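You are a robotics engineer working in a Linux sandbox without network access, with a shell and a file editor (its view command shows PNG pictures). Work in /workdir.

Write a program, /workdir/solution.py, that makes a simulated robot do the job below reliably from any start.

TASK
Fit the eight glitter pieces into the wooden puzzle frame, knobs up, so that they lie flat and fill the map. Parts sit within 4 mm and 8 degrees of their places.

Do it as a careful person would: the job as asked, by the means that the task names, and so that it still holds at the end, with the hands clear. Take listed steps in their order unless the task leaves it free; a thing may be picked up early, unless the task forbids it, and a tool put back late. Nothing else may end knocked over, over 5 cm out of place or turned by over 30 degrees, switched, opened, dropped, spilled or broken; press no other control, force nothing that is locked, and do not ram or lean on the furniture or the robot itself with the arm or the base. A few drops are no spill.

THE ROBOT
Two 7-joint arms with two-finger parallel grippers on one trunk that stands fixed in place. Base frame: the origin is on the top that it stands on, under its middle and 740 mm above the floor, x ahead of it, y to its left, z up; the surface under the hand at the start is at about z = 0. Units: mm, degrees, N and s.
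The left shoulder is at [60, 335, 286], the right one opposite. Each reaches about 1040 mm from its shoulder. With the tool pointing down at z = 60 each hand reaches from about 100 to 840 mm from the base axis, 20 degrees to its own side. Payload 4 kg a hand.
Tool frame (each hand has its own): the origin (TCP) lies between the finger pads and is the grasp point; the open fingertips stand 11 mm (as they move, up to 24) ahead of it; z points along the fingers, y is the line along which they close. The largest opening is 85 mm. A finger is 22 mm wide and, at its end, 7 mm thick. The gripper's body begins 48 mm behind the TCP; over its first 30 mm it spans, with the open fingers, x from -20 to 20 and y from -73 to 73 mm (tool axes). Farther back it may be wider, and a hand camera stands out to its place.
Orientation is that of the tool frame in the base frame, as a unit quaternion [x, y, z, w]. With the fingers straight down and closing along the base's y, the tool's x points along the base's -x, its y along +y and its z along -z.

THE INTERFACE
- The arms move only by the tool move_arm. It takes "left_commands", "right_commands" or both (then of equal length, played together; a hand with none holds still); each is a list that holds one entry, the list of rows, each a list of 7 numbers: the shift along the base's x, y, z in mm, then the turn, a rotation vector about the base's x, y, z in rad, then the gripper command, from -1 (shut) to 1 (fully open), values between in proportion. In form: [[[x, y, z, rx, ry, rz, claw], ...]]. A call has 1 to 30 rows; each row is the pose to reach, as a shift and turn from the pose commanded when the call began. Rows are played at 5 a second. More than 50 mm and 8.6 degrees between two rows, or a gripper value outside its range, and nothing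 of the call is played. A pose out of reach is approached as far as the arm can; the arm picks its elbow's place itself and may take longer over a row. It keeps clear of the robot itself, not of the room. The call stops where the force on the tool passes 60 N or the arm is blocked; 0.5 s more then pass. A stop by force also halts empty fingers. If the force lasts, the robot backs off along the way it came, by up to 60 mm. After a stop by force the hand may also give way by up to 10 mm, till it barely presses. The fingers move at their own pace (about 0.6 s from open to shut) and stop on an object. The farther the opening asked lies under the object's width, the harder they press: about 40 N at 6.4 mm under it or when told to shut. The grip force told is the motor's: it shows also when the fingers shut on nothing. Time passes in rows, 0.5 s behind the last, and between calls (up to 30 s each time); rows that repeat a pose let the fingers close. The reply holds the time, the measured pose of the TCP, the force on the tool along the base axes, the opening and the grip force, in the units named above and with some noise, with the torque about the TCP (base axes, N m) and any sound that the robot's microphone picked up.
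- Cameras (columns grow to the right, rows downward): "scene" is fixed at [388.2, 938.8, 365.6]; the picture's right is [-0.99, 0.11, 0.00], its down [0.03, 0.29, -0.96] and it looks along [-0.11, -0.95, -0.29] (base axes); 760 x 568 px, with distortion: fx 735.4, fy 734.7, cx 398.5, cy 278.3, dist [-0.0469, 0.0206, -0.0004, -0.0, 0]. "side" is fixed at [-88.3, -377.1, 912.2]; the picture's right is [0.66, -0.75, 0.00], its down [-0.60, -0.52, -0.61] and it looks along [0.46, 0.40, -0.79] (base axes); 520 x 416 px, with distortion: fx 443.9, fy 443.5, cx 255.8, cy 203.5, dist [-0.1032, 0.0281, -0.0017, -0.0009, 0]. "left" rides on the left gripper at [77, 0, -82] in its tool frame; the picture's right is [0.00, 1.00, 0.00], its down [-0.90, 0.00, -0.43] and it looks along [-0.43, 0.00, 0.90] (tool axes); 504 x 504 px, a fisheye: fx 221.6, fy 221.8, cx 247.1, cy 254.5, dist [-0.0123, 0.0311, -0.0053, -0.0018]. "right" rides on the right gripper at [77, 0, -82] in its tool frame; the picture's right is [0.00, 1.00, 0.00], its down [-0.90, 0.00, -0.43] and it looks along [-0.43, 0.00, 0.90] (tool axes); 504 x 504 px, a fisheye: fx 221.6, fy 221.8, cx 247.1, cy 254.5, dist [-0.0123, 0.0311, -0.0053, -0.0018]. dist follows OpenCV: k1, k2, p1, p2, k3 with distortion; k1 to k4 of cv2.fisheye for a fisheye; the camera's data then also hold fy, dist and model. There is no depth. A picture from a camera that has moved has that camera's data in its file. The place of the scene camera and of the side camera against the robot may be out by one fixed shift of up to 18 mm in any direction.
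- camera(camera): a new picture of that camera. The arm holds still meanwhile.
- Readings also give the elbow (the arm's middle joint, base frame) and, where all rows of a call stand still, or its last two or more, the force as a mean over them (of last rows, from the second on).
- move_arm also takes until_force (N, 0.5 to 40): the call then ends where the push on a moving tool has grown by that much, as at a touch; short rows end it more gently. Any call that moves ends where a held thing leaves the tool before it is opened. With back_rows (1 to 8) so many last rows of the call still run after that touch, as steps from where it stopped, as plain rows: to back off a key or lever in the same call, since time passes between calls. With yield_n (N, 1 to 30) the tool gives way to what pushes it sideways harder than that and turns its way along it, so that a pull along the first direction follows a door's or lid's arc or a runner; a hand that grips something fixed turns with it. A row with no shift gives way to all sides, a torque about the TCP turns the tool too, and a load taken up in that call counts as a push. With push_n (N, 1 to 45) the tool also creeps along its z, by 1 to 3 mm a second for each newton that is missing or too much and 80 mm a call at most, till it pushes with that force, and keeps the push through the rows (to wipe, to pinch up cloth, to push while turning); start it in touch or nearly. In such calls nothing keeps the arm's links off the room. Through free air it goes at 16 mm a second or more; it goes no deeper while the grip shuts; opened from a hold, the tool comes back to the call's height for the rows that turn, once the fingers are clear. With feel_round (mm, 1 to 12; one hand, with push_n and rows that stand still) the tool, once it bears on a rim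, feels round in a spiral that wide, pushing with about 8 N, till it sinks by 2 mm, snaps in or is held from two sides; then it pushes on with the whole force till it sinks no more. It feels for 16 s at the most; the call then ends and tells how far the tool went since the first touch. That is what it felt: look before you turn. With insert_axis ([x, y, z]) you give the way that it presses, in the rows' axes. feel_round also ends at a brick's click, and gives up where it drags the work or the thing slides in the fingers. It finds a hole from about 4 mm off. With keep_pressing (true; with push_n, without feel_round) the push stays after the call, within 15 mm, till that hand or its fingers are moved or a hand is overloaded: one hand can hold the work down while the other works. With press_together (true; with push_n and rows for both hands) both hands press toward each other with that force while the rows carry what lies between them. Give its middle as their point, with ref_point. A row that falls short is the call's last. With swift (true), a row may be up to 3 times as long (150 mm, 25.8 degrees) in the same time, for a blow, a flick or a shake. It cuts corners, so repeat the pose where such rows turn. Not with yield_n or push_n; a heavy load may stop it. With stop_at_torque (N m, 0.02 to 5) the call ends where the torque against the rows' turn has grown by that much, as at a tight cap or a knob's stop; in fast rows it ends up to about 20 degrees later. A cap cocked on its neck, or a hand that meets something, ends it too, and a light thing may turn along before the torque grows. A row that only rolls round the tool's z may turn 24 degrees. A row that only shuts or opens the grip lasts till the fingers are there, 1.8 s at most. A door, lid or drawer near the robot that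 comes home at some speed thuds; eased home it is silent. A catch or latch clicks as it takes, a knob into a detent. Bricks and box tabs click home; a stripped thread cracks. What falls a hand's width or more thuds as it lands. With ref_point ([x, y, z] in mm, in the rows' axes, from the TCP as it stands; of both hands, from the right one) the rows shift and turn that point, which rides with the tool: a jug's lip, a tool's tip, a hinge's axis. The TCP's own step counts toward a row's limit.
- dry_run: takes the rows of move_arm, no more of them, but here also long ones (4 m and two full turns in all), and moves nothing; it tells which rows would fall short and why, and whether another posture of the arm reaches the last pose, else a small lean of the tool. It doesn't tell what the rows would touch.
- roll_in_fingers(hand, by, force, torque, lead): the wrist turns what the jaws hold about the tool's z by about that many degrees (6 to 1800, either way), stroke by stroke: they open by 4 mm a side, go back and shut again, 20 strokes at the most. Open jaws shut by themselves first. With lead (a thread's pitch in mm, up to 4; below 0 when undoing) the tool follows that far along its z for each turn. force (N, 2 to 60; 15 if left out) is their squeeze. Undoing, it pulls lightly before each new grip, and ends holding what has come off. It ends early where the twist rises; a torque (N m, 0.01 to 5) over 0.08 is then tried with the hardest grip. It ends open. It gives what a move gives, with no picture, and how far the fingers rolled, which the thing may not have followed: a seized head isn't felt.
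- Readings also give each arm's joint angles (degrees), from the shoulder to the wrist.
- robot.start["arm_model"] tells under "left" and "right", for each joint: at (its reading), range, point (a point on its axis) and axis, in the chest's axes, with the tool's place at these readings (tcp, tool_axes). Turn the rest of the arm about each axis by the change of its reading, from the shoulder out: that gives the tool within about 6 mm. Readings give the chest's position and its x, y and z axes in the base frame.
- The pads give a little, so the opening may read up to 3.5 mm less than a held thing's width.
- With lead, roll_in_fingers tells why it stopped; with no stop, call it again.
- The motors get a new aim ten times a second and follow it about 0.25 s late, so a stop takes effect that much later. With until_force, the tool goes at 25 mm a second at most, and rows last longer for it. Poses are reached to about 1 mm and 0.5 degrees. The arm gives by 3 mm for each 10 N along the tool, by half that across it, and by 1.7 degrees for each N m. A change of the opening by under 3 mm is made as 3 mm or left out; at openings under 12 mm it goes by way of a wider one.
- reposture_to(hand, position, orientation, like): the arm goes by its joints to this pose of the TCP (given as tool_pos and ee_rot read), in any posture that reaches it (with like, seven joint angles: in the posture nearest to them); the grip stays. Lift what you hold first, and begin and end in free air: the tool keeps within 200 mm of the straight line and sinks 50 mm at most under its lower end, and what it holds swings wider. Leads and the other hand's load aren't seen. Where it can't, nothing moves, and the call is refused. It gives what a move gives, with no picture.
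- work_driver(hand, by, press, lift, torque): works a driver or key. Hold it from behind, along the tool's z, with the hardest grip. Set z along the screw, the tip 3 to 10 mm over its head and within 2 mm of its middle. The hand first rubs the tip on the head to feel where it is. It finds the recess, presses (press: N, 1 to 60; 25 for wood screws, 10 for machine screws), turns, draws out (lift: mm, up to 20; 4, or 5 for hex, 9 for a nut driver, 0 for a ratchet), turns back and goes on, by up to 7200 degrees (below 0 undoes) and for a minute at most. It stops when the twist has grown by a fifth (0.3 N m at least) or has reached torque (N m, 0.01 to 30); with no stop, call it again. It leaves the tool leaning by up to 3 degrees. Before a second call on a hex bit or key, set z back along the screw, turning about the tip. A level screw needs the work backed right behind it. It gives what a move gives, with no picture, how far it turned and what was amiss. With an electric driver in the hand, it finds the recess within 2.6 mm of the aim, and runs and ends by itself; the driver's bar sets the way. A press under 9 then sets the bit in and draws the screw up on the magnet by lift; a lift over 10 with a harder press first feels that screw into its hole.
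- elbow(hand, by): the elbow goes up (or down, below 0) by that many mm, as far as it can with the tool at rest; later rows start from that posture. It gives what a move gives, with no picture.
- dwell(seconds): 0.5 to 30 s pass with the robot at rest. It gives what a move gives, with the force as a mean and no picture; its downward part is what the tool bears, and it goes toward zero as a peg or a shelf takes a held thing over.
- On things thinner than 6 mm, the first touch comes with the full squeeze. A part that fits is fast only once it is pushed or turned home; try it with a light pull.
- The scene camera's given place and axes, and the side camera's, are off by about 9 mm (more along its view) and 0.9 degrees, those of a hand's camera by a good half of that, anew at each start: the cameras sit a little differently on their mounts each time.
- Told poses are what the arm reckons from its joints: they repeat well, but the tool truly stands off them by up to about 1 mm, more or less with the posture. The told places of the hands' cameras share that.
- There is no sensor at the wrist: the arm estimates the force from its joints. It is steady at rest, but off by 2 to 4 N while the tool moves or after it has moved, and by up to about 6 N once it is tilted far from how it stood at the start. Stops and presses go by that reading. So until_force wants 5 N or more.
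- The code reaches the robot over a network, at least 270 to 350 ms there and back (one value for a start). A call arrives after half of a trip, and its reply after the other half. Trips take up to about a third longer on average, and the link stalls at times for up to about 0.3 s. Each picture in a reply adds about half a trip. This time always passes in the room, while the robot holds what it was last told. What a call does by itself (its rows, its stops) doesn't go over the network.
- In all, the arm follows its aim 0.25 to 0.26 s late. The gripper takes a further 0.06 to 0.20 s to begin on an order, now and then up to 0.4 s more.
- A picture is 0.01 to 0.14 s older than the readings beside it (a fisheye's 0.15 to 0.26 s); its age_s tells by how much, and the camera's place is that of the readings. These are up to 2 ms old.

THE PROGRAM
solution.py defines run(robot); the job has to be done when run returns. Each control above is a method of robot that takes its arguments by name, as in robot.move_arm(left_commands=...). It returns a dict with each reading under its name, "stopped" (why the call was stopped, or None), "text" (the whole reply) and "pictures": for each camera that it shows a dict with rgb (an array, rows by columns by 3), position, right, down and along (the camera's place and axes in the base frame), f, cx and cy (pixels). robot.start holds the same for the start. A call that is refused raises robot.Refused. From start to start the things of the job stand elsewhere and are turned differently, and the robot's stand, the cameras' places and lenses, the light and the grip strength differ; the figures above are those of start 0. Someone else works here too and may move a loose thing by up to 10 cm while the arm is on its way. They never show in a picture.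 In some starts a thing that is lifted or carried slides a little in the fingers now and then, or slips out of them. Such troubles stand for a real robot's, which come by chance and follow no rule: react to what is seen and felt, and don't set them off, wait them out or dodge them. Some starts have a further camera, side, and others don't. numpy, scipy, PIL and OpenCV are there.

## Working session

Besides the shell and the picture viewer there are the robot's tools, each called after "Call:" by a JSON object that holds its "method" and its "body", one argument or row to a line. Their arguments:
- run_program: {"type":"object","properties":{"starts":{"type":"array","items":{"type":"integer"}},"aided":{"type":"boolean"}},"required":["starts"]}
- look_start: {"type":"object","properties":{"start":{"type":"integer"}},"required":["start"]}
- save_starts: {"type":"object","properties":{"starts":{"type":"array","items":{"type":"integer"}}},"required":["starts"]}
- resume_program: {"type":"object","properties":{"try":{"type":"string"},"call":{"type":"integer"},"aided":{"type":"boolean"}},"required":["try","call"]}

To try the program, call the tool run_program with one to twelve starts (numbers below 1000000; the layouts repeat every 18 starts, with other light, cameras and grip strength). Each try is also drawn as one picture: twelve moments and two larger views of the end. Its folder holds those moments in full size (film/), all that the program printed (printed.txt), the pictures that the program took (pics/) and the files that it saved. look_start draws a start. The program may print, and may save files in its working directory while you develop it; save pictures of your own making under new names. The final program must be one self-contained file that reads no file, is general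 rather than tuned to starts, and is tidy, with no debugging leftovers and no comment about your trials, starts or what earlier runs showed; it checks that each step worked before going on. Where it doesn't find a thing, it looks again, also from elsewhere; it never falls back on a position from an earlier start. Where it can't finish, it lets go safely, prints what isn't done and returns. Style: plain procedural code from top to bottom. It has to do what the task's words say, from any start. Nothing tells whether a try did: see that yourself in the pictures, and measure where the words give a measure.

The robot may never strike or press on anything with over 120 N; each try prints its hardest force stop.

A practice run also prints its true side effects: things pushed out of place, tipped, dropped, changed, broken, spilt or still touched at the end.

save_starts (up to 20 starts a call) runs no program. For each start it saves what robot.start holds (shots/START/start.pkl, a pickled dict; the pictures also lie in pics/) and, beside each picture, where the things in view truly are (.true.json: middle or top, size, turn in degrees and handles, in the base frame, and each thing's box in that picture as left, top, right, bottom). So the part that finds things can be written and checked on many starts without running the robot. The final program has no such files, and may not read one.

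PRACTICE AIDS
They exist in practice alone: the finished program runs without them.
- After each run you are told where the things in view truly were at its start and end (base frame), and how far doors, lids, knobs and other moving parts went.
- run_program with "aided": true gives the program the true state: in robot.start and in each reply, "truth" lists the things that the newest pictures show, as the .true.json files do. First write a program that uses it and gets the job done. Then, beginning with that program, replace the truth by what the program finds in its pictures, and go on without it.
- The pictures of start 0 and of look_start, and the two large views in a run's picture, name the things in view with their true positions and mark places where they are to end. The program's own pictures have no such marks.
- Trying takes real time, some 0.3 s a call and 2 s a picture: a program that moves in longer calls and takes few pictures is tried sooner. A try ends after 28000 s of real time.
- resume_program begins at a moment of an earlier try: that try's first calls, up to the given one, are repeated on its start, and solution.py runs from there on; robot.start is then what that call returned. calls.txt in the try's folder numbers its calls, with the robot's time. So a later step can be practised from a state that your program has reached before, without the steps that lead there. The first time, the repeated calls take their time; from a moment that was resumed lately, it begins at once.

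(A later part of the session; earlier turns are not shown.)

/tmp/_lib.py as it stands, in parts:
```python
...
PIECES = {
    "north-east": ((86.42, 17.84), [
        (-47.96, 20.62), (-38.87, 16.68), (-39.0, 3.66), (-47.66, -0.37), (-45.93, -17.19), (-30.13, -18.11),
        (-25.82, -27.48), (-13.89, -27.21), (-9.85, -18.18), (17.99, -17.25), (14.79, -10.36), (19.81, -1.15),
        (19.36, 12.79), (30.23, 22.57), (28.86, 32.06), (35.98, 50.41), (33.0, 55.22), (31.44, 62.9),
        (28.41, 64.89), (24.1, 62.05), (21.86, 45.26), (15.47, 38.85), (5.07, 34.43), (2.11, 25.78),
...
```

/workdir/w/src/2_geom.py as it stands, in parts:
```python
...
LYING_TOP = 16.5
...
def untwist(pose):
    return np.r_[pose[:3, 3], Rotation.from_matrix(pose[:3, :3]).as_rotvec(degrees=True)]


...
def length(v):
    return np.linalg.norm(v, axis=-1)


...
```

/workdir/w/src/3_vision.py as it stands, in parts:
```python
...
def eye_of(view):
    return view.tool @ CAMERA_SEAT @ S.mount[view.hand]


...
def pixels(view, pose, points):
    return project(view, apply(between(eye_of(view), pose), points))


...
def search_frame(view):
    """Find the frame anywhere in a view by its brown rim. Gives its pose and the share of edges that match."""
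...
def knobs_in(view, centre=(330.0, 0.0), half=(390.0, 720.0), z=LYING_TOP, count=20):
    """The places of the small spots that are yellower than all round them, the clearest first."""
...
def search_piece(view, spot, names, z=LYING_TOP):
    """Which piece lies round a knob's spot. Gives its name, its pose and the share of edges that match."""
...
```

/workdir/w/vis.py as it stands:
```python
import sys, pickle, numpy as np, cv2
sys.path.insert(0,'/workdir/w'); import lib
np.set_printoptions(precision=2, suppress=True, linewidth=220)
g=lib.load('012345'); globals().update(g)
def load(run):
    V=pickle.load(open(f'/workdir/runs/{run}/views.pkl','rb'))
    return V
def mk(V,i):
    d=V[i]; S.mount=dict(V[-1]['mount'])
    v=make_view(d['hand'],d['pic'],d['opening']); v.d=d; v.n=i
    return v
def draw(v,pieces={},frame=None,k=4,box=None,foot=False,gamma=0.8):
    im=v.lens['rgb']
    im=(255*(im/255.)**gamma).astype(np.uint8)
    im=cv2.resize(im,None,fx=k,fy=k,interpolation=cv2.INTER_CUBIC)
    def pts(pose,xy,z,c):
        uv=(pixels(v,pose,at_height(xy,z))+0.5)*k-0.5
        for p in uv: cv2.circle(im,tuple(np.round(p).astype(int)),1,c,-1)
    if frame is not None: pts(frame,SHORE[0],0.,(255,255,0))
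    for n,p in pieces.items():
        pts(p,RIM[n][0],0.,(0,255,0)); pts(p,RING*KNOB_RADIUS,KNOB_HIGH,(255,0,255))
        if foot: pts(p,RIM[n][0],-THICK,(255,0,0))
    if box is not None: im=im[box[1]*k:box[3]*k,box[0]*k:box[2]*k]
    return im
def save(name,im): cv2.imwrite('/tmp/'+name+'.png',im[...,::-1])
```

```bash
cd /workdir; head -30 runs/010_start29/log.txt | cut -c1-170; echo; for s in 18 20 21 24 25 27; do echo == $s; grep -B7 -A1 "left the tool;" runs/010_start$s/log.txt | grep -v "fit " | cut -c1-150; done | head -150
```

```text
   9       swing r [ 354. -330.  561.] [  0.  -8.   0.  68.   0. 105.   0.] [ -1.  -8.  -0.  68.  -0. 105.   0.]
  11       swing l [400. 230. 300.] [ 16.   7.   0. 100.  -0.  73. 149.] [ 14.   7.  -2. 100.   0.  73. 149.]
  15       swing l [387.  28. 140.] [ 43.  29.   0. 101.  -0.  50. 137.] [ 43.  29.   0. 101.  -0.  50. 138.]
  22       swing l [330.  71. 150.] [ 34.  14.   0. 128. -27.  26.  64.] [ 36.  14.   2. 128. -28.  26.  65.]
  29       swing l [310.  60. 110.] [ 47.  25.   0. 118.   0.  38.  -2.] [ 46.  25.  -1. 118.   1.  37.  -3.]
  35       swing l [303.   5. 150.] [ 42.  27.   0. 106. -18.  54. -61.] [ 43.  27.   0. 106. -18.  54. -61.]
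  41       swing l [330. -16. 140.] [  52.   29.    0.  102.   -0.   49. -127.] [  53.   29.    1.  102.   -1.   49. -126.]
  43    fit calibrate None [1, 2, 3, 4, 5] share 0.99 [ 2.58  1.23  1.81 -0.43 -0.4   0.33]
  43 mount left [ 2.46  1.16 -0.99 -0.48 -0.06 -0.4 ] [345.61  29.37  29.7    0.04   0.   -89.02] {'left': array([0.03, 0.86, 0.15]), 'right': array([0., 0., 0.])}
  52       swing l [354. 330. 561.] [  0.  -8.   0.  68.   0. 105.   0.] [  1.  -8.   1.  68.  -0. 105.  -0.]
  60       swing r [ 400. -230.  300.] [ 16.   7.   0. 100.  -0.  73. 149.] [ 13.   7.  -3. 100.   0.  72. 148.]
  65       swing r [391.  29. 140.] [ 47.  34.   0.  92.   0.  54. 133.] [ 48.  34.   1.  92.  -1.  54. 134.]
  71       swing r [346. -16. 150.] [ 37.  21.   0. 117. -26.  33.  74.] [ 36.  21.  -2. 117. -25.  33.  72.]
  78       swing r [314.  -2. 110.] [ 52.  29.   0. 109.  -0.  42.  -7.] [ 52.  29.  -1. 109.   1.  42.  -8.]
  84       swing r [302.  41. 150.] [ 48.  32.   0.  95. -15.  60. -54.] [ 48.  32.  -0.  95. -15.  61. -54.]
  91       swing r [334.  73. 140.] [  56.   34.    0.   93.   -0.   54. -131.] [  56.   34.    1.   92.   -1.   54. -130.]
  92 SETBACK the frame is not where it was
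 107       swing r [ 400. -100.  260.] [ 34.  17.   0.  96.   0.  68. 131.] [ 33.  16.  -1.  95.   0.  68. 131.]
 111       swing r [ 400. -230.  300.] [ 16.   7.   0. 100.  -0.  73. 149.] [ 19.   7.   3. 100.  -0.  73. 149.]
 116       swing r [399.  25. 140.] [ 46.  34.   0.  92.  -0.  54. 134.] [ 47.  34.   1.  91.  -0.  55. 134.]
 122       swing r [354. -20. 150.] [ 36.  21.   0. 117. -26.  34.  75.] [ 35.  21.  -2. 116. -25.  34.  73.]
 129       swing r [322.  -7. 110.] [ 51.  29.   0. 109.  -0.  42.  -6.] [ 51.  29.   1. 109.  -0.  42.  -5.]
 135       swing r [315.  47. 150.] [ 46.  32.   0.  97. -18.  57. -66.] [ 46.  31.   0.  96. -18.  57. -66.]
 142       swing r [342.  68. 140.] [  55.   34.    0.   92.    0.   54. -130.] [  54.   34.   -1.   92.    0.   54. -130.]
 143 SETBACK the frame is not where it was
 158       swing r [ 400. -100.  260.] [ 34.  17.   0.  96.   0.  68. 131.] [ 33.  16.  -2.  95.   0.  68. 130.]
 162       swing r [ 400. -230.  300.] [ 16.   7.   0. 100.  -0.  73. 149.] [ 18.   7.   3. 100.  -0.  73. 149.]
 166       swing r [399.  25. 140.] [ 46.  34.   0.  92.   0.  54. 134.] [ 46.  34.   0.  92.  -0.  54. 134.]
 172       swing r [354. -20. 150.] [ 36.  21.   0. 117. -26.  34.  75.] [ 35.  21.  -2. 116. -25.  34.  74.]
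 180       swing r [322.  -7. 110.] [ 51.  29.   0. 109.   0.  42.  -6.] [ 51.  29.   0. 109.  -0.  42.  -6.]

== 18
 616       move pick_up l [ 0.   -0.16  0.03 -0.04  0.22  0.29] [ 0.9  1.1 -0.8] 
 618       move pick_up l [ 0.39  0.56 -0.28 -0.03  0.06  0.29] [-0.9  0.  -0.4] 
 621       move pick_up l [-0.05 -0.71 -0.19 -0.    0.   -0.  ] [-0.5 -1.  -0.2] 
 623       move pick_up l [ 0.02 -0.2  -0.16 -0.    0.   -0.  ] [ 0.5  0.5 -1.1] 
 624    held 0.99 0.99 [-0.39  0.54 -0.    0.02  0.04 -0.17] [-0.63  0.52 -0.37  0.24  0.58 -0.32] 13.2
 624 room 0.25 [0.02 0.09 0.   0.   0.   0.64]
 628 SETBACK the left arm stopped: stopped (left hand): the held thing left the tool; the commanded pose is now the measured one
 633       move clear_hand l [ 0.21  0.01  0.1  -0.   -0.   -0.  ] [-0.2  0.7 -0.6] 
== 20
 196       move pick_up r [ 0.42  0.07  0.2   0.05 -0.2   0.03] [-0.1 -1.3 -0.1] 
 198       move pick_up r [-0.21 -0.13 -0.2   0.21 -0.18  0.12] [ 0.4 -0.4 -0.3] 
 203       move pick_up r [ 0.2   0.17  0.02 -0.27  0.22  0.09] [ 1.  -1.  -0.5] 
 205       move pick_up r [ 0.34 -0.32  0.32 -0.27  0.22  0.09] [-0.3 -1.3  0.8] 
 208       move pick_up r [-0.27 -0.24  0.4   0.   -0.   -0.  ] [-1.8 -1.4 -0.2] 
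 210       move pick_up r [-0.12 -0.34 11.46 -0.08 -0.09  0.  ] [ 0.7 -0.8 -0.5] stopped in row 4 (right hand): the held thing left the tool; the comm
 210 SETBACK the right arm stopped: stopped in row 4 (right hand): the held thing left the tool; the commanded pose is now the measured one
 215       move clear_hand r [ 0.22 -0.11 -0.01 -0.   -0.   -0.  ] [ 0.1 -0.7 -1.1] 
--
 447       move pick_up l [ 0.07 -0.03  0.46  0.05  0.16 -0.2 ] [-2.9  0.3  3.3] 
 449       move pick_up l [-0.58 -0.17  0.05  0.05  0.16 -0.2 ] [-2.3  1.   3.7] 
 453       move pick_up l [-0.04 -0.28 -0.1  -0.05  0.15 -0.  ] [-2.4 -0.3 -0.9] 
 454       move pick_up l [ 0.1  -0.3  -0.26  0.    0.   -0.  ] [-3.4  0.7 -0.3] 
 456    held 0.81 0.82 [ 0.08  0.75 -0.05 -0.09  0.02  0.12] [ 0.22  0.35 -0.32 -0.59  1.28  0.02] 12.8
 456 room 0.42 [ 0.16  0.08  0.    0.    0.   -0.07]
 460 SETBACK the left arm stopped: stopped (left hand): the held thing left the tool; the commanded pose is now the measured one
 465       move clear_hand l [ 0.21 -0.08 -0.2   0.   -0.    0.  ] [-3.3  0.3 -0.9] 
== 21
 187       move pick_up r [-0.03 -0.39  0.67  0.22  0.05  0.02] [0.3 0.7 2.3] 
 190       move pick_up r [ 0.34 -0.11 -0.23  0.22  0.05  0.02] [0.8 0.8 2.4] 
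 193       move pick_up r [ 0.1 -0.2  0.1 -0.   0.   0. ] [ 0.7  0.7 -2.8] 
 195       move pick_up r [ 0.23 -0.68 -0.22 -0.    0.    0.  ] [-0.6  0.5 -1.8] 
 196    held 0.90 0.88 [ 0.22  0.05 -0.   -0.02  0.   -0.07] [ 0.2   0.03 -0.24 -1.02  0.45 -0.14] 12.8
 196 room 0.78 [-0.36  0.24  0.    0.    0.    0.15]
 200 SETBACK the right arm stopped: stopped (right hand): the held thing left the tool; the commanded pose is now the measured one
 205       move clear_hand r [-0.41  0.89  0.01 -0.04  0.11  0.  ] [-0.6  1.7 -0.6] 
--
 849       move pick_up l [ 0.42 -0.42 -0.32 -0.    0.23 -0.15] [-1.  -1.  -0.8] 
 850       move pick_up l [-0.55  0.33  0.1  -0.1   0.18 -0.15] [ 0.4 -1.1  0.8] 
 855       move pick_up l [-0.32  0.52  0.53  0.15 -0.18 -0.03] [ 0.  -1.5  0.5] 
 858       move pick_up l [-0.03 -0.7   0.11  0.25 -0.13 -0.03] [-1.5 -0.1  0.4] 
 861       move pick_up l [-0.61  0.37 -0.39  0.   -0.   -0.  ] [-0.3 -1.6 -1.2] 
 863       move pick_up l [-0.01  0.14 -0.13  0.   -0.   -0.  ] [-2.2 -2.1 -1.9] stopped in row 5 (left hand): the held thing left the tool; the comma
 863 SETBACK the left arm stopped: stopped in row 5 (left hand): the held thing left the tool; the commanded pose is now the measured one
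 868       move clear_hand l [ 0.49 -0.02 -0.21  0.   -0.   -0.  ] [-1.3 -1.7 -0.3] 
--
 957       move pick_up l [-0.18 -0.62 -0.09  0.06 -0.05  0.12] [-0.5 -1.3 -0.9] 
 958       move pick_up l [ 0.24  0.01 -0.31  0.06 -0.05 -0.03] [-0.8 -1.8 -0.6] 
 964       move pick_up l [ 0.26  0.12 -0.36 -0.03 -0.03  0.04] [-0.9 -1.6 -0.5] 
 966       move pick_up l [-0.05  0.54 -0.16 -0.03 -0.03  0.04] [-1.4 -1.8 -0.3] 
 970       move pick_up l [ 0.18 -0.24  0.   -0.15  0.07 -0.  ] [-0.4 -1.9 -1.5] 
 971       move pick_up l [-0.08 -0.06  6.99 -0.15  0.07 -0.  ] [-0.8 -1.7 -0.5] stopped in row 5 (left hand): the held thing left the tool; the comma
 971 SETBACK the left arm stopped: stopped in row 5 (left hand): the held thing left the tool; the commanded pose is now the measured one
 976       move clear_hand l [ 0.32 -0.28  0.   -0.    0.    0.  ] [-0.4 -0.3 -1.3] 
== 24
 384       move pick_up l [ 0.19  0.56  0.03 -0.08  0.18  0.15] [-0.5 -1.8 -0.5] 
 386       move pick_up l [-0.41  0.27 -0.15 -0.08  0.18  0.15] [ 0.9 -1.4  1.5] 
 390       move pick_up l [-0.6   0.25 -0.28 -0.   -0.    0.  ] [ 0.  -0.7 -0.8] 
 391       move pick_up l [-0.11  0.22  0.28 -0.09  0.13 -0.01] [ 0.6 -0.2  0.7] 
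 393    held 0.91 0.92 [ 0.07  0.21 -0.02 -0.01 -0.01  0.65] [ 0.38  0.6  -0.79 -2.31  0.19  0.84] 12.9
 414 SETBACK the left arm stopped: stopped (left hand): the held thing left the tool; the commanded pose is now the measured one
 419       move clear_hand l [ 0.14  0.22 -0.15  0.08  0.14  0.01] [-0.2  1.  -1.3] 
--
 459       move pick_up l [ 0.13  0.18  0.46 -0.07 -0.02  0.3 ] [-0.2  0.6  1.1] 
 462       move pick_up l [-0.5  -0.18  0.16 -0.17 -0.08  0.2 ] [ 0.4 -1.6  0.1] 
 465       move pick_up l [0.45 0.2  0.21 0.1  0.06 0.  ] [ 0.   0.2 -2. ] 
 467       move pick_up l [-0.14 -0.49 -0.68  0.1   0.06  0.  ] [ 0.4 -0.9 -2.3] 
 468    held 0.87 0.94 [-0.62  0.5  -0.03 -0.04  0.09 -0.07] [-1.05  0.5  -0.63 -1.15  1.07  0.28] 12.9
 468 room 1.2 [-1.76 -0.95  0.    0.    0.    0.61]
 474 SETBACK the left arm stopped: stopped (left hand): the held thing left the tool; the commanded pose is now the measured one
 479       move clear_hand l [ 0.35  0.11 -0.3   0.07  0.09  0.  ] [-0.9 -0.1  0.7] 
== 25
 281       move pick_up r [ 0.19  0.42 -0.29 -0.08  0.02 -0.21] [-0.7 -0.5  2.4] 
 284       move pick_up r [-0.13 -0.08  0.41 -0.16 -0.12 -0.21] [-0.2  0.   3. ] 
 287       move pick_up r [ 0.17  0.09  0.3  -0.    0.   -0.  ] [-0.6  0.3 -1.3] 
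 288       move pick_up r [-0.43  0.34 -0.47 -0.    0.   -0.  ] [ 0.3 -1.7 -1.4] 
 290    held 0.92 0.94 [ 0.09  0.6  -0.03  0.04 -0.03 -0.11] [ 0.03  0.54 -0.42  0.61 -0.92  0.19] 12.7
 290 room 0.67 [-0.25  0.05  0.    0.    0.    0.09]
 292 SETBACK the right arm stopped: stopped (right hand): the held thing left the tool; the commanded pose is now the measured one
 297       move clear_hand r [ 0.73  1.1  -0.58 -0.03  0.11  0.  ] [ 0.2 -0.8  0. ] 
--
 963       move pick_up l [ 0.05  0.14  0.52 -0.13 -0.23  0.19] [ 2.4 -1.6  2.7] 
 965       move pick_up l [ 0.2  -0.22  0.03  0.07 -0.07  0.34] [ 2.6 -0.6  2.3] 
 968       move pick_up l [-0.35  0.09 -0.1   0.1  -0.05  0.  ] [ 3.1 -1.5 -0.1] 
 970       move pick_up l [-0.   -0.14 -0.28  0.15  0.06 -0.1 ] [ 1.6 -0.4  0.4] 
 972    held 0.87 0.84 [-0.41  0.32  0.    0.04  0.03 -0.24] [-0.26  0.07  0.32  0.46  0.3  -0.49] 12.7
 986 SETBACK the left arm stopped: stopped (left hand): the held thing left the tool; the commanded pose is now the measured one
 990       move clear_hand l [ 3.55 -2.01 -1.08  0.11 -0.    0.46] [2.2 0.  0.6] 
--
1024       move pick_up l [-0.23  0.32 -0.31  0.26  0.06  0.07] [ 0.7 -1.4  2.7] 
1026       move pick_up l [-0.4  -0.04  0.39  0.15  0.02  0.07] [ 1.2 -1.9  1.4] 
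1030       move pick_up l [ 0.19  0.25 -0.5   0.   -0.    0.  ] [ 1.1 -0.6 -0.4] 
1032       move pick_up l [ 0.02  0.14  0.2   0.   -0.    0.  ] [0.1 0.1 0.4] 
1033    held 0.90 0.92 [-0.43  0.23 -0.03  0.01  0.06  0.3 ] [ 0.27  1.13 -1.19  1.48  0.26  0.49] 13.2
1049 SETBACK the left arm stopped: stopped (left hand): the held thing left the tool; the commanded pose is now the measured one
1054       move clear_hand l [ 0.9   0.14 -0.09 -0.   -0.    0.  ] [2.7 0.  0.6] 
== 27
 251       move pick_up l [ 0.05  0.37  0.28  0.23 -0.11 -0.09] [-0.1 -0.3 -0.2] 
 253       move pick_up l [-0.47 -0.09  0.02  0.17 -0.01 -0.17] [-0.5 -2.5  0.8] 
 258       move pick_up l [-0.12 -0.65  0.51 -0.    0.13 -0.1 ] [-1.4 -1.  -0.6] 
 260       move pick_up l [ 0.25  0.2   0.33 -0.    0.13 -0.1 ] [-1.4 -1.4  0.2] 
 263       move pick_up l [-0.65  0.18 -0.19 -0.09 -0.07 -0.01] [-1.  -0.7 -2.1] 
 265       move pick_up l [ 0.07 -0.22 -0.07 -0.07  0.09 -0.01] [ 0.7 -1.5 -0.6] stopped in row 5 (left hand): the held thing left the tool; the comma
 265 SETBACK the left arm stopped: stopped in row 5 (left hand): the held thing left the tool; the commanded pose is now the measured one
 270       move clear_hand l [-0.48 -0.18  0.48  0.   -0.   -0.  ] [ 0.5 -1.3 -0.9] 
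--
 351       move pick_up r [-0.07  0.45 -0.04 -0.18  0.03  0.04] [0.5 0.5 1.1] 
 353       move pick_up r [ 0.03 -0.4   0.07 -0.13  0.13  0.04] [0.1 0.3 0. ] 
 358       move pick_up r [-0.58  0.02 -0.8   0.31 -0.32 -0.12] [0.9 1.  1.3] 
 360       move pick_up r [-0.3  -0.32  0.21  0.1   0.03 -0.12] [-0.2  2.4  0.9] 
 363       move pick_up r [ 0.01 -0.   -0.2  -0.    0.   -0.  ] [ 1.4  1.3 -0.2] 
 365       move pick_up r [ 0.21 -0.09 -0.23 -0.    0.   -0.  ] [0.2 1.7 0.9] stopped in row 5 (right hand): the held thing left the tool; the command
 365 SETBACK the right arm stopped: stopped in row 5 (right hand): the held thing left the tool; the commanded pose is now the measured one
 370       move clear_hand r [ 0.7  -0.32 -0.49  0.15  0.05  0.  ] [ 1.1  0.7 -0.5] 
--
 738       move pick_up r [ 0.22 -0.09 -0.    0.09 -0.   -0.01] [1.2 1.  2.1] 
 741       move pick_up r [-0.14  0.29 -0.31  0.09 -0.   -0.01] [1.  0.8 1.6] 
 744       move pick_up r [ 0.38  0.12 -0.1   0.13 -0.1   0.  ] [ 0.6  1.4 -0.6] 
 746       move pick_up r [-0.13 -0.25 -0.43  0.13 -0.1   0.  ] [2.  1.4 0.4] 
 747    held 0.91 0.92 [ 0.06 -0.04 -0.02  0.03  0.01 -0.26] [ 0.05  0.11 -0.23  0.43  0.36 -0.19] 12.8
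 747 room 0.22 [0.04 0.1  0.   0.   0.   0.83]
 753 SETBACK the right arm stopped: stopped (right hand): the held thing left the tool; the commanded pose is now the measured one
 758       move clear_hand r [ 0.77 -0.05 -0.19  0.08  0.08 -0.08] [0.7 1.7 1. ] 
```

View /workdir/runs/010_start22/film.png

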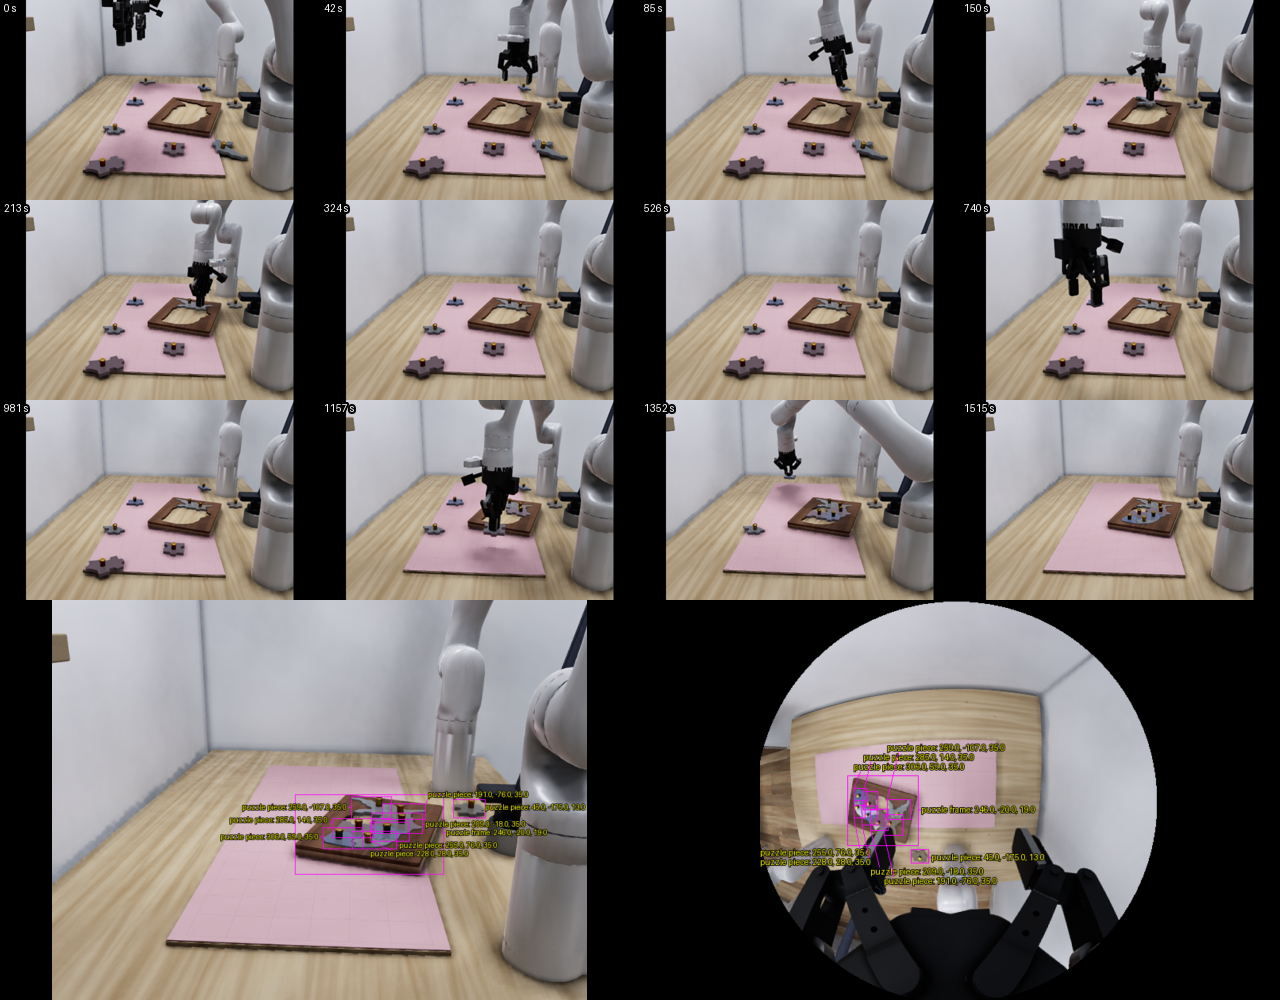

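```bash
cd /workdir/w; cat > t20.py <<'EOF'
from vis import *
V=load('010_start22')
ims=[]
seen=set()
for i,d in enumerate(V):
    if d['by'].startswith('overview'):
        key=(d['hand'],tuple((d['tool'][:3,3]/10).round()))
        if key in seen: continue
        seen.add(key)
        v=mk(V,i)
        ks=knobs_in(v)
        t=np.array([45,-175.])
        k=min(ks,key=lambda k:length(k-t))
        uv=pixels(v,np.eye(4),np.array([[45,-175,9.]]))[0]
        print(i,d['by'],d['hand'],d['tool'][:3,3].round(),'dist',length(t-eye_of(v)[:2,3]).round(),'nearest',k,len(ks),uv.round())
        if length(k-t)<30:
            for z in (LYING_TOP,8.5):
                r=search_piece(v,k,PIECES,z); print('    ',z,r[0],r[1][:3,3],r[2:])
        u,w=uv.astype(int)
        im=np.pad(v.lens['rgb'],((60,60),(60,60),(0,0)))[w:w+120,u:u+120]
        if im.shape[:2]==(120,120): ims.append(cv2.resize(im,None,fx=3,fy=3,interpolation=cv2.INTER_CUBIC))
while len(ims)%4: ims.append(ims[0]*0)
save('a',np.vstack([np.hstack(ims[i:i+4]) for i in range(0,len(ims),4)]))
V=load('010_start29')
for i in range(7,13):
    v=mk(V,i); p,s=search_frame(v); print(i,V[i]['by'],untwist(p),s)
save('b',np.hstack([draw(mk(V,i),k=1) for i in (7,9,11)]))
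EOF
python3 t20.py
```

```text
0 overview/calibrate left [401. 230. 300.] dist 472.0 nearest [196. -92.] 8 [101.   8.]
6 overview/calibrate right [ 400. -229.  299.] dist 286.0 nearest [ 160. -406.] 8 [223.   8.]
28 overview/search_for right [400. -60. 220.] dist 316.0 nearest [ 210. -102.] 13 [111.  23.]
29 overview/search_for left [400.  60. 220.] dist 348.0 nearest [192. -80.] 11 [160. -24.]
30 overview/search_for right [ 400. -340.  200.] dist 323.0 nearest [ 182. -196.] 5 [162. -25.]
31 overview/search_for left [400. 340. 200.] dist 546.0 nearest [220. 144.] 5 [171. -84.]
7 look_from_above/calibrate [354.78  27.93  16.24   0.11   0.04 -88.88] 0.9941927003530101
8 look_from_above/calibrate [346.12  22.63  13.65   0.25  -0.24 -88.89] 0.9769483409376225
9 look_from_above/calibrate [339.24  20.65  15.68   0.19  -0.13 -88.88] 0.9870572922401821
10 look_from_above/calibrate [333.88  30.47  18.86   0.26  -0.43 -88.91] 0.9801645123395797
11 look_from_above/calibrate [279.6  213.23  31.75  -9.98  10.34 178.13] 0.3522273939294914
12 overview/find_frame [353.75  24.52  17.82  -0.42  -0.24 -88.93] 0.9938271604938271
```

View /tmp/a.png

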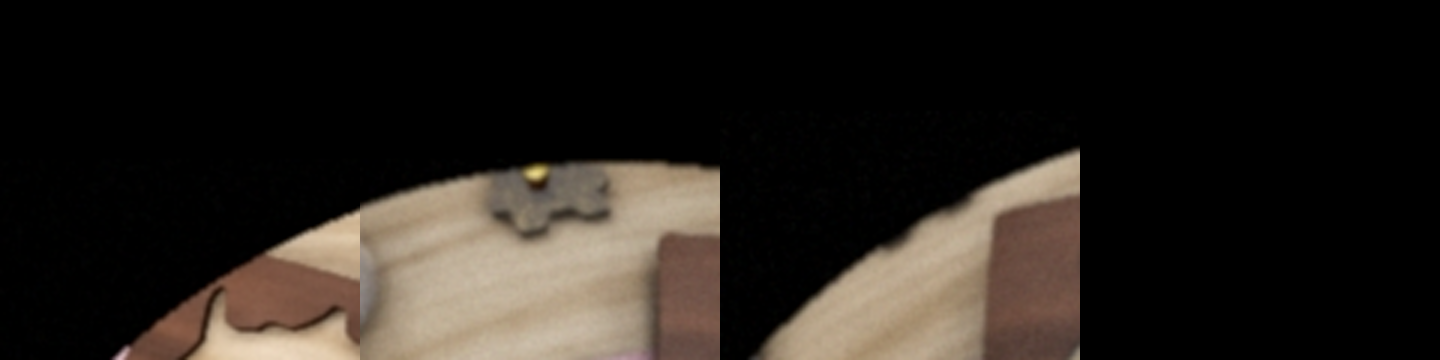

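View /tmp/b.png

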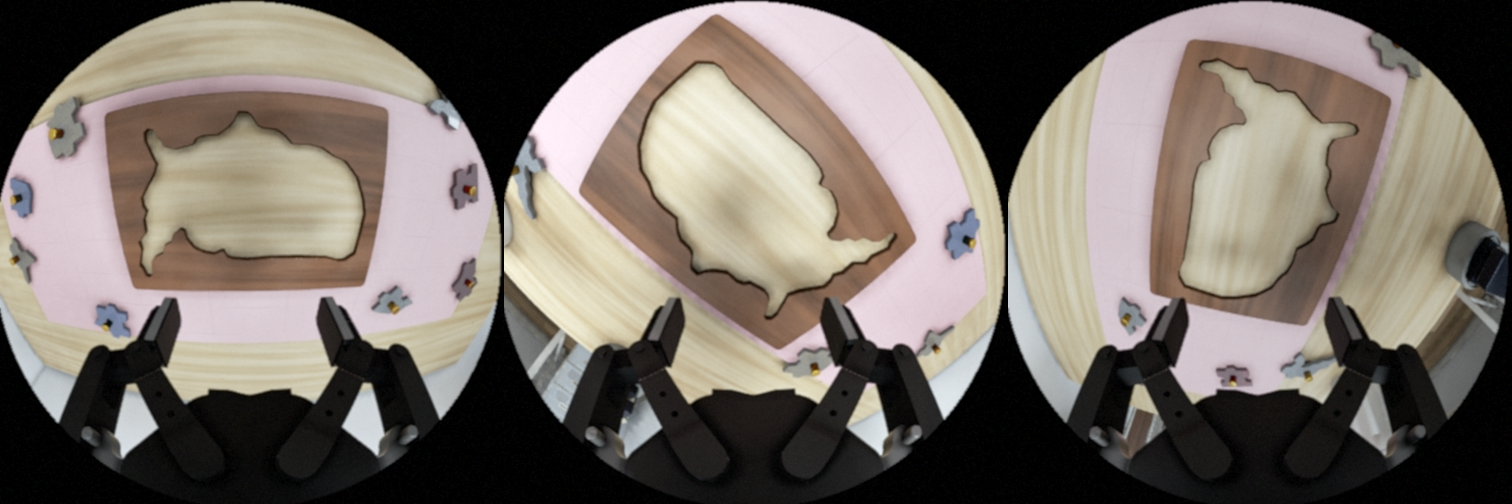

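```bash
cd /workdir; cat > w/summ.py <<'EOF'
import sys,re,glob
for f in sorted(glob.glob('/workdir/runs/%s_start*/log.txt'%sys.argv[1])):
    L=open(f).read().split('\n'); out=[]; 
    for l in L:
        w=l.split()
        if len(w)<2: continue
        if w[1]=='handle':
            m=re.match(r'\s*\d+ handle (.*) (left|right) direct (\w+) \S+ lean (\d+) \[(.*)\] (\d+)',l)
            n=''.join(x[0] for x in re.split('[ -]',m[1]))
            out.append('\n   ' if len(out) and 0 else ''); out.append('| %s%s%s%s%s'%(n.upper(),m[2][0],'' if m[3]=='True' else '*','' if m[4]=='0' else 'L'+m[4],'' if int(m[6])<4 else ' t'+m[6]))
        elif w[1]=='room': out.append('r%s'%w[2])
        elif w[1]=='touch': h=float(l.split('height')[1].split()[0]); out.append('x' if h>3 else 'ok' if h<1.6 else 'ok(%.1f)'%h)
        elif w[1] in('SLID','RESEAT','felt'): out.append(w[1])
        elif w[1]=='SETBACK': out.append('<'+('slip' if 'left the tool' in l or 'slipped' in l else ' '.join(w[-4:]))+'>')
        elif w[1]=='END': out.append('END '+w[0]+' real '+w[3])
    print(f.split('/')[-2][4:],' '.join(x for x in out if x)[:900])
EOF
python3 w/summ.py 010 | cut -c1-700
```

```text
start18 | NEr r0.67 ok | SEr r0.6 ok | Ll r0.85 x ok | Gl r0.43 ok | NPl*L8 | NPl r0.29 ok | SPl r0.61 ok | NWl r0.25 <slip> RESEAT | SPl r0.59 ok | NWl r0.17 ok | SWl r0.76 ok END 830 real 1067
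start19 | NEr t6 r0.67 ok | SEr r0.28 ok | Ll r0.8 ok | Gl t7 r0.56 ok | NPl r1.0 ok | SPr r0.24 ok | NWr*L8 | NWr r0.16 ok | SWr r0.67 ok END 726 real 907
start20 | NEr t5 <not where it was> | NEr r0.67 ok | SEr <slip> | SEr r0.76 ok | Ll*L16 | Ll SLID r0.48 SLID ok | Gl r0.42 <slip> | Gl r0.23 x x ok | NPl SLID r1.07 ok | SPl r0.17 ok | NWr*L8 SLID | NWl r0.25 ok(2.6) | SWl r0.99 ok END 905 real 1112
start21 | NEr t7 r0.67 ok | SEr r0.78 <slip> | SEr r0.81 ok | Ll*L16 t12 | Ll r0.59 ok | Gl r0.53 ok | NPr* <way there; nothing moved> | NPr* | NPl r1.14 SLID ok | SPr r0.54 x ok RESEAT | NPl r-0.25 ok | NWr*L8 | NWl <slip> | NWl r0.51 ok | SWl <slip> | SWl r0.74 ok END 1068 real 1351
start22 | NEr t5 r0.67 ok | SEr r0.64 ok <not to be seen> <not to be seen> <not to be seen> <not to be seen> <not to be seen> <not to be seen> <not to be seen> <not to be seen> | Gl r0.48 ok | NPr r1.4 ok RESEAT | NPr r1.37 ok | SPr r0.34 ok | NWl*L32 t8 | NWr r0.38 ok | SWr r0.58 x x x x ok END 1515 real 1590
start23 | NEl r0.67 ok | SEr*L8 t41 <not where it was> | SEr t7 <not where it was> | SEr r0.53 ok | Ll*L8 t7 | Ll r0.58 ok RESEAT | Ll r0.81 ok | Gl t8 r0.37 x x ok | NPr r0.97 x ok | SPr r0.12 x x x x x ok | NWr*L8 | NWr r0.21 ok(2.0) | SWr r0.72 ok END 1016 real 1224
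start24 | NEr t6 r0.67 ok | SEr r0.79 ok(2.5) | Ll t6 <way there; nothing moved> | Ll t6 r0.74 x x x x ok | Gl r0.2 ok | NPl*L16 <slip> | NPl r1.2 <slip> | NPr r1.28 ok | SPr r0.46 ok RESEAT | NPr r0.12 ok | NWl r0.2 ok | SWl <not where it was> | SWl r0.56 x x x x x x x x x SLID x ok(2.2) END 872 real 1182
start25 | NEr t6 <of the north-east piece> | NEr*L8 t7 | NEr r0.67 ok | SEr r0.67 <slip> | SEr r0.69 ok | Lr r0.82 ok RESEAT | Lr r1.2 SLID x x x x x x x x x x x x felt RESEAT | Lr r1.16 ok | Gl r0.2 SLID ok | NPl*L8 | NPr r0.98 ok RESEAT | NPr r1.31 ok | SPr r0.3 ok | NWl* <slip> | NWl* <slip> | NWr r0.23 ok | SWl* | SWr r0.44 ok END 1278 real 1560
start26 | NEr r0.67 ok | SEr r0.6 ok | Ll <not where it was> | Ll r0.96 ok(1.8) | Gl t6 r0.58 ok | NPr*L8 | NPr r1.09 ok | SPr r0.55 ok | NWl t10 r0.2 ok | SWl r0.8 ok END 682 real 883
start27 | NEr r0.67 ok | SEr r0.78 ok | Ll*L16 <slip> | Ll*L24 t9 | Lr <slip> | Lr r0.73 ok | Gl r0.47 x x ok | NPr*L8 | NPr r1.07 ok | SPr r0.53 ok | NWr r0.22 <slip> | NWr SLID r0.21 ok | SWr r0.73 ok END 915 real 1100
start28 | NEl t4 r0.67 ok | SEr r0.72 ok | Ll t9 r0.81 ok | Gl SLID r0.18 x x x x x x x x x SLID x x x felt | NPl t12 r0.91 ok | SPr r0.25 ok | NWr t4 r0.22 ok | SWr r0.76 ok END 706 real 891
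start29 <not where it was> <not where it was> <not where it was> <not where it was> <not where it was> <not where it was> <not where it was> <not where it was> <not where it was> <not where it was> <not where it was> <not where it was> <not where it was> <not where it was> <not where it was> <not where it was> <not where it was> <not where it was> <not where it was> <not where it was> <not where it was> <not where it was> <not where it was> <not where it was> <not where it was> <not where it was> <not where it was> <not where it was> <not where it was> <not where it was> <not where it was> <not where it was> <not where it was> <not where it was> <not where it was> <not where it was> <not whe
```

```bash
cd /workdir; F='^ *[0-9]* *\(move\|swing\|fit\|seen\)'; grep -v "$F" runs/010_start28/log.txt | awk '/handle gulf/,/handle northern/' | cut -c1-150; echo; grep -v "$F" runs/010_start25/log.txt | awk '/handle lakes/,/handle northern/' | cut -c1-150; echo;  grep -v "$F" runs/010_start24/log.txt | awk '/handle south-west/,/END/' | cut -c1-150
```

```text
 307 handle gulf left direct True 110 lean 0 [466.48 233.54  16.82] 0
 343    held 0.64 0.87 [-0.52  0.59 -0.03 -0.08  0.04  0.09] [ 0.38 -0.19 -1.54 -1.32  0.63 -0.02] 12.8
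 343 SLID
 343 room 0.18 [ 0.1  -0.01  0.    0.    0.    0.02]
 351    held 0.72 0.79 [-0.37 -0.67  0.01  0.01  0.02 -0.24] [ 0.63  0.02  0.49  0.98 -0.25  1.2 ] 12.8
 356    held 0.85 0.84 [-0.22 -0.02  0.04  0.02 -0.01  0.18] [-0.57  0.23  1.39 -1.14  0.16 -0.14] 12.8
 361 touch gulf 0 height 6.18 [-0.02  0.54  6.18  0.33  0.05 -0.23] [-0.1, -0.2, 0.6]
 364 touch gulf 1 height 6.48 [ 0.03 -0.32  6.48 -0.09  0.12  0.27] [-1.1, 0.7, 1.0]
 368 touch gulf 2 height 6.18 [-0.24 -0.04  6.18  0.17 -0.28 -0.24] [-0.1, 1.0, 0.7]
 370    held 0.85 0.84 [-0.13 -0.1   0.06  0.03 -0.    0.55] [-0.13  0.04  0.93 -0.76  1.26  0.08] 12.8
 375 touch gulf 3 height 6.21 [ 0.23  0.04  6.21 -0.11  0.4   0.12] [0.4, -0.5, 0.9]
 379 touch gulf 4 height 5.5 [-0.23 -0.07  5.5   0.06 -0.09  0.11] [-0.1, 0.8, -0.5]
 383 touch gulf 5 height 4.42 [ 0.35 -0.14  4.42  0.14 -0.    0.12] [-0.6, -0.4, -0.8]
 385    held 0.72 0.89 [ 0.05 -0.18  0.04  0.06 -0.    1.02] [-0.1   0.54  0.9   2.44  2.27  0.48] 12.8
 390 touch gulf 6 height 4.68 [-0.27  0.52  4.68 -0.22  0.09 -0.42] [0.8, 1.6, 1.2]
 394 touch gulf 7 height 3.38 [-0.37 -0.33  3.38  0.02 -0.32  0.45] [0.5, -1.0, -0.7]
 398 touch gulf 8 height 6.01 [ 0.93 -0.02  6.01 -0.22  0.25 -0.06] [-0.3, 0.6, 1.4]
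 401    held 0.64 0.87 [-0.   -0.14  0.01  0.04  0.02  0.71] [-0.19  0.84  1.13  3.37  2.9  -0.32] 12.8
 401 SLID
 405 touch gulf 9 height 6.7 [-1.32  0.64  6.7   0.26 -0.16 -0.34] [1.1, 1.5, -2.2]
 409 touch gulf 10 height 7.44 [ 0.21 -0.75  7.44 -0.27  0.02  0.56] [2.2, 0.4, 0.0]
 413 touch gulf 11 height 6.72 [ 0.42  0.8   6.72  0.24 -0.15  0.07] [0.9, 0.6, 0.9]
 422 felt [-0.27  0.9   0.7   1.    0.72 -0.94] stopped in row 2 (left hand): it sank and bears again, or is held from two sides; the commanded pose i
 437 seated {'ggulf': [-0.6, 0.1, 0.6], 'lakes': [-0.8, 0.0, -0.3], 'seast': [0.1, 0.8, -0.2], 'neast': [0.1, 0.5, 0.0]}
 437 handle northern plains left direct True 100 lean 0 [317.2  371.48  14.83] 12

 370 handle lakes right direct True -130 lean 0 [ 316.4  -138.02   11.36] 2
 406    held 0.87 0.90 [ 0.07  0.14 -0.03  0.01  0.1  -0.69] [ 0.15  0.25 -0.25  0.69  1.2   0.01] 12.7
 406 room 0.82 [-1.52 -0.96  0.    0.    0.    0.17]
 411    held 0.77 0.81 [ 0.21  0.5   0.01  0.04 -0.    0.73] [0.09 0.58 0.45 2.37 1.84 1.29] 12.7
 415    held 0.77 0.88 [-1.01  0.07  0.02  0.01 -0.   -0.43] [-0.04  0.22 -0.28  1.35  1.89  0.66] 12.7
 421 touch lakes 0 height -0.43 [-0.19  0.41 -0.43  0.07  0.15  0.06] [-0.4, -1.2, 1.6]
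 436 seated {'lakes': [0.7, -1.3, 0.8], 'seast': [0.5, -0.1, 0.0], 'neast': [0.7, -0.1, 0.3]}
 436 RESEAT lakes for gulf
 436 handle lakes right direct True -110 lean 0 [248.46 111.63  28.96] 3
 461    held 0.44 0.51 [-0.91 -2.35 -0.02 -0.02 -0.01 -5.23] [-0.97 -4.42  6.5  -3.28 -7.37 -5.18] 13.2
 461 room 1.2 [-0.78 -1.05  0.    0.    0.    0.09]
 464    held 0.55 0.89 [ 0.43 -0.63 -0.01  0.02  0.02 -1.74] [-0.34  3.12 -7.54  8.66  4.45 -1.07] 13.2
 464 SLID
 469    held 0.72 0.90 [-0.42  0.05 -0.04 -0.02  0.07  0.55] [-0.3   0.12 -0.93 -2.81  1.92  0.51] 13.2
 473 touch lakes 0 height 5.61 [-0.93  0.22  5.61  0.14  0.01  0.11] [0.3, -0.9, 1.6]
 476 touch lakes 1 height 5.53 [ 0.21  0.28  5.53 -0.28 -0.24  0.24] [-0.3, 1.3, 1.7]
 480 touch lakes 2 height 5.62 [-0.14 -0.01  5.62  0.07  0.1  -0.36] [-1.2, 0.1, 1.4]
 482    held 0.72 0.89 [ 1.12 -1.04  0.03 -0.09 -0.06  0.13] [ 1.06 -0.29 -0.98 -4.47 -1.13 -0.21] 12.7
 486 touch lakes 3 height 5.75 [ 0.8   0.26  5.75 -0.02  0.14 -0.21] [-1.2, -0.1, 2.5]
 490 touch lakes 4 height 4.3 [-1.16 -0.42  4.3  -0.04  0.18  0.24] [-1.2, 0.0, 1.9]
 494 touch lakes 5 height 5.29 [ 0.56 -0.29  5.29  0.1  -0.36 -0.16] [0.2, -0.2, 1.8]
 496    held 0.72 0.86 [ 0.11 -0.1   0.04 -0.08 -0.07 -0.02] [ 0.01  0.73 -0.99 -4.3  -1.53 -0.33] 12.7
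 501 touch lakes 6 height 3.86 [ 0.09  0.43  3.86  0.01  0.08 -0.21] [-0.4, -1.3, 2.2]
 504 touch lakes 7 height 5.23 [-0.3  -0.95  5.23 -0.03  0.01  0.25] [-0.5, 0.5, 2.5]
 508 touch lakes 8 height 4.06 [ 0.68  0.23  4.06 -0.    0.12  0.24] [-0.8, 0.0, 2.2]
 511    held 0.69 0.85 [ 0.06 -0.12  0.05 -0.08 -0.08 -0.01] [-0.04  0.73 -0.94 -4.17 -1.69 -0.38] 12.7
 515 touch lakes 9 height 4.1 [-0.96  0.91  4.1   0.04 -0.31 -0.18] [-1.4, -0.5, 2.5]
 519 touch lakes 10 height 5.37 [ 0.91 -1.5   5.37 -0.01  0.1   0.24] [-0.8, 0.4, 1.0]
 522 touch lakes 11 height 3.87 [ 0.05  0.74  3.87  0.03  0.16 -0.23] [-0.7, -0.2, 1.3]
 535 felt [-3.57 -4.47  1.59  0.12  1.45  1.27] None
 552 seated {'lakes': [-1.1, -0.6, 0.4], 'seast': [0.1, -0.7, 0.0], 'neast': [0.2, -0.6, -0.3]}
 552 RESEAT lakes for gulf
 552 handle lakes right direct True 100 lean 0 [248.64 113.18  28.84] 3
 583    held 0.75 0.87 [ 0.19 -0.13 -0.   -0.    0.04 -0.65] [-0.06 -0.19 -0.29  0.46  2.61 -1.85] 12.7
 583 room 1.16 [-1.08 -1.08  0.    0.    0.    0.04]
 586    held 0.76 0.86 [-0.02 -0.04  0.   -0.01  0.04 -0.12] [-0.27 -0.09 -0.35  0.37  2.61 -1.3 ] 12.7
 591    held 0.82 0.88 [-0.    0.03  0.    0.03  0.01 -0.  ] [-0.1   0.27  0.28  0.95  1.02 -0.46] 12.7
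 596 touch lakes 0 height 0.74 [-0.61 -0.38  0.74 -0.08 -0.13 -0.  ] [-1.0, -1.5, 1.7]
 611 seated {'lakes': [0.6, 0.0, 0.4], 'seast': [-0.1, -0.8, 0.1], 'neast': [0.3, -0.3, -0.2]}
 611 handle gulf left direct True -20 lean 0 [398.03 525.34  16.09] 1
 642    held 0.87 0.91 [-0.53 -0.45 -0.02 -0.03  0.03 -0.13] [-0.84 -0.31 -0.43 -0.12  0.76  0.24] 12.7
 642 room 0.2 [ 0.05 -0.05  0.    0.    0.   -0.36]
 650    held 0.69 0.91 [-0.02  0.03  0.05 -0.05  0.06  0.33] [ 1.05 -0.36  1.94  0.    0.14  0.49] 12.7
 650 SLID
 655    held 0.89 0.93 [-0.03 -0.09 -0.03 -0.01  0.01 -0.07] [-0.85  0.21 -1.4  -1.36  1.22  0.59] 12.7
 660 touch gulf 0 height 0.43 [ 0.57  0.4   0.43 -0.15 -0.09 -0.27] [2.9, -0.5, 2.2]
 674 seated {'ggulf': [-0.7, 0.0, -0.5], 'lakes': [-0.1, 0.2, -0.5], 'seast': [-0.2, -0.8, 0.1], 'neast': [0.1, -0.4, -0.1]}
 674 handle northern plains left direct False -110 lean 8 [236.67 474.06  16.36] 1

 750 handle south-west left direct True 40 lean 0 [501.99 264.49  16.46] 0
 768 SETBACK the south-west piece is not where it was
 768 handle south-west left direct True -170 lean 0 [515.82 315.41  16.18] 2
 800    held 0.83 0.97 [-0.69 -0.24 -0.04 -0.02  0.06 -3.48] [ 0.15 -0.13 -1.57  0.19  1.53 -3.35] 12.9
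 800 room 0.56 [ 0.49 -0.51  0.    0.    0.    0.37]
 806    held 0.75 0.92 [-1.56 -0.66 -0.03 -0.03  0.04 -1.  ] [-0.46 -0.11 -2.99 -0.74  3.14 -1.28] 12.9
 811    held 0.73 0.88 [ 0.01  0.   -0.01 -0.04  0.02  0.05] [ 0.86  0.61 -2.94 -0.06  4.49  0.39] 12.9
 815 touch south-west 0 height 12.96 [-0.66  0.26 12.96  0.16  0.33 -0.19] [-2.1, -0.6, 0.3]
 817 touch south-west 1 height 12.54 [-0.35 -0.23 12.54  0.26  0.09 -0.08] [-2.4, 0.4, 0.8]
 820 touch south-west 2 height 12.55 [-0.2  -0.3  12.55 -0.2   0.13 -0.08] [-2.1, 0.0, 0.9]
 822    held 0.88 0.94 [ 0.21  0.29 -0.02 -0.    0.02 -0.25] [ 1.38  0.85 -2.23  1.62 -0.84 -0.37] 12.9
 826 touch south-west 3 height 12.69 [ 0.49  0.15 12.69 -0.33  0.19 -0.21] [-2.7, -0.4, 1.3]
 828 touch south-west 4 height 12.47 [ 0.3  -0.01 12.47  0.07 -0.43  0.65] [-0.4, 0.0, 1.1]
 831 touch south-west 5 height 12.47 [ 0.59  0.07 12.47  0.08 -0.3  -0.11] [0.6, 0.8, 1.8]
 833    held 0.90 0.94 [ 0.09  0.02 -0.02  0.    0.03 -0.34] [ 1.31  0.62 -2.37  1.04 -1.06 -0.71] 12.9
 836 touch south-west 6 height 12.09 [ 0.4  -0.26 12.09 -0.21  0.25 -0.01] [0.3, -0.8, 1.7]
 839 touch south-west 7 height 11.59 [ 0.19  0.18 11.59 -0.12 -0.1  -0.02] [0.2, -1.6, 1.5]
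 842 touch south-west 8 height 11.77 [ 1.07  0.18 11.77  0.21 -0.24  0.09] [-0.5, -1.8, 1.5]
 844    held 0.69 0.96 [ 0.75 -0.05  0.01  0.03 -0.07  0.92] [ 2.16  0.75 -2.32  1.57 -5.94 -0.58] 12.9
 844 SLID
 848 touch south-west 9 height 10.41 [-1.35  1.67 10.41  0.14  0.23 -0.2 ] [-0.5, -1.0, 1.4]
 852 touch south-west 10 height 2.23 [ 0.93 -0.58  2.23  0.02 -0.22  0.38] [-1.9, 0.4, 0.8]
 866 seated {'swest': [-0.2, -0.4, 0.2], 'nwest': [0.6, 0.2, -1.0], 'nains': [1.3, 0.1, 0.3], 'sains': [1.3, -0.3, -0.0], 'ggulf': [1.2, 0.1, -0.1], '
 872 END real 1182 cpu 87
```

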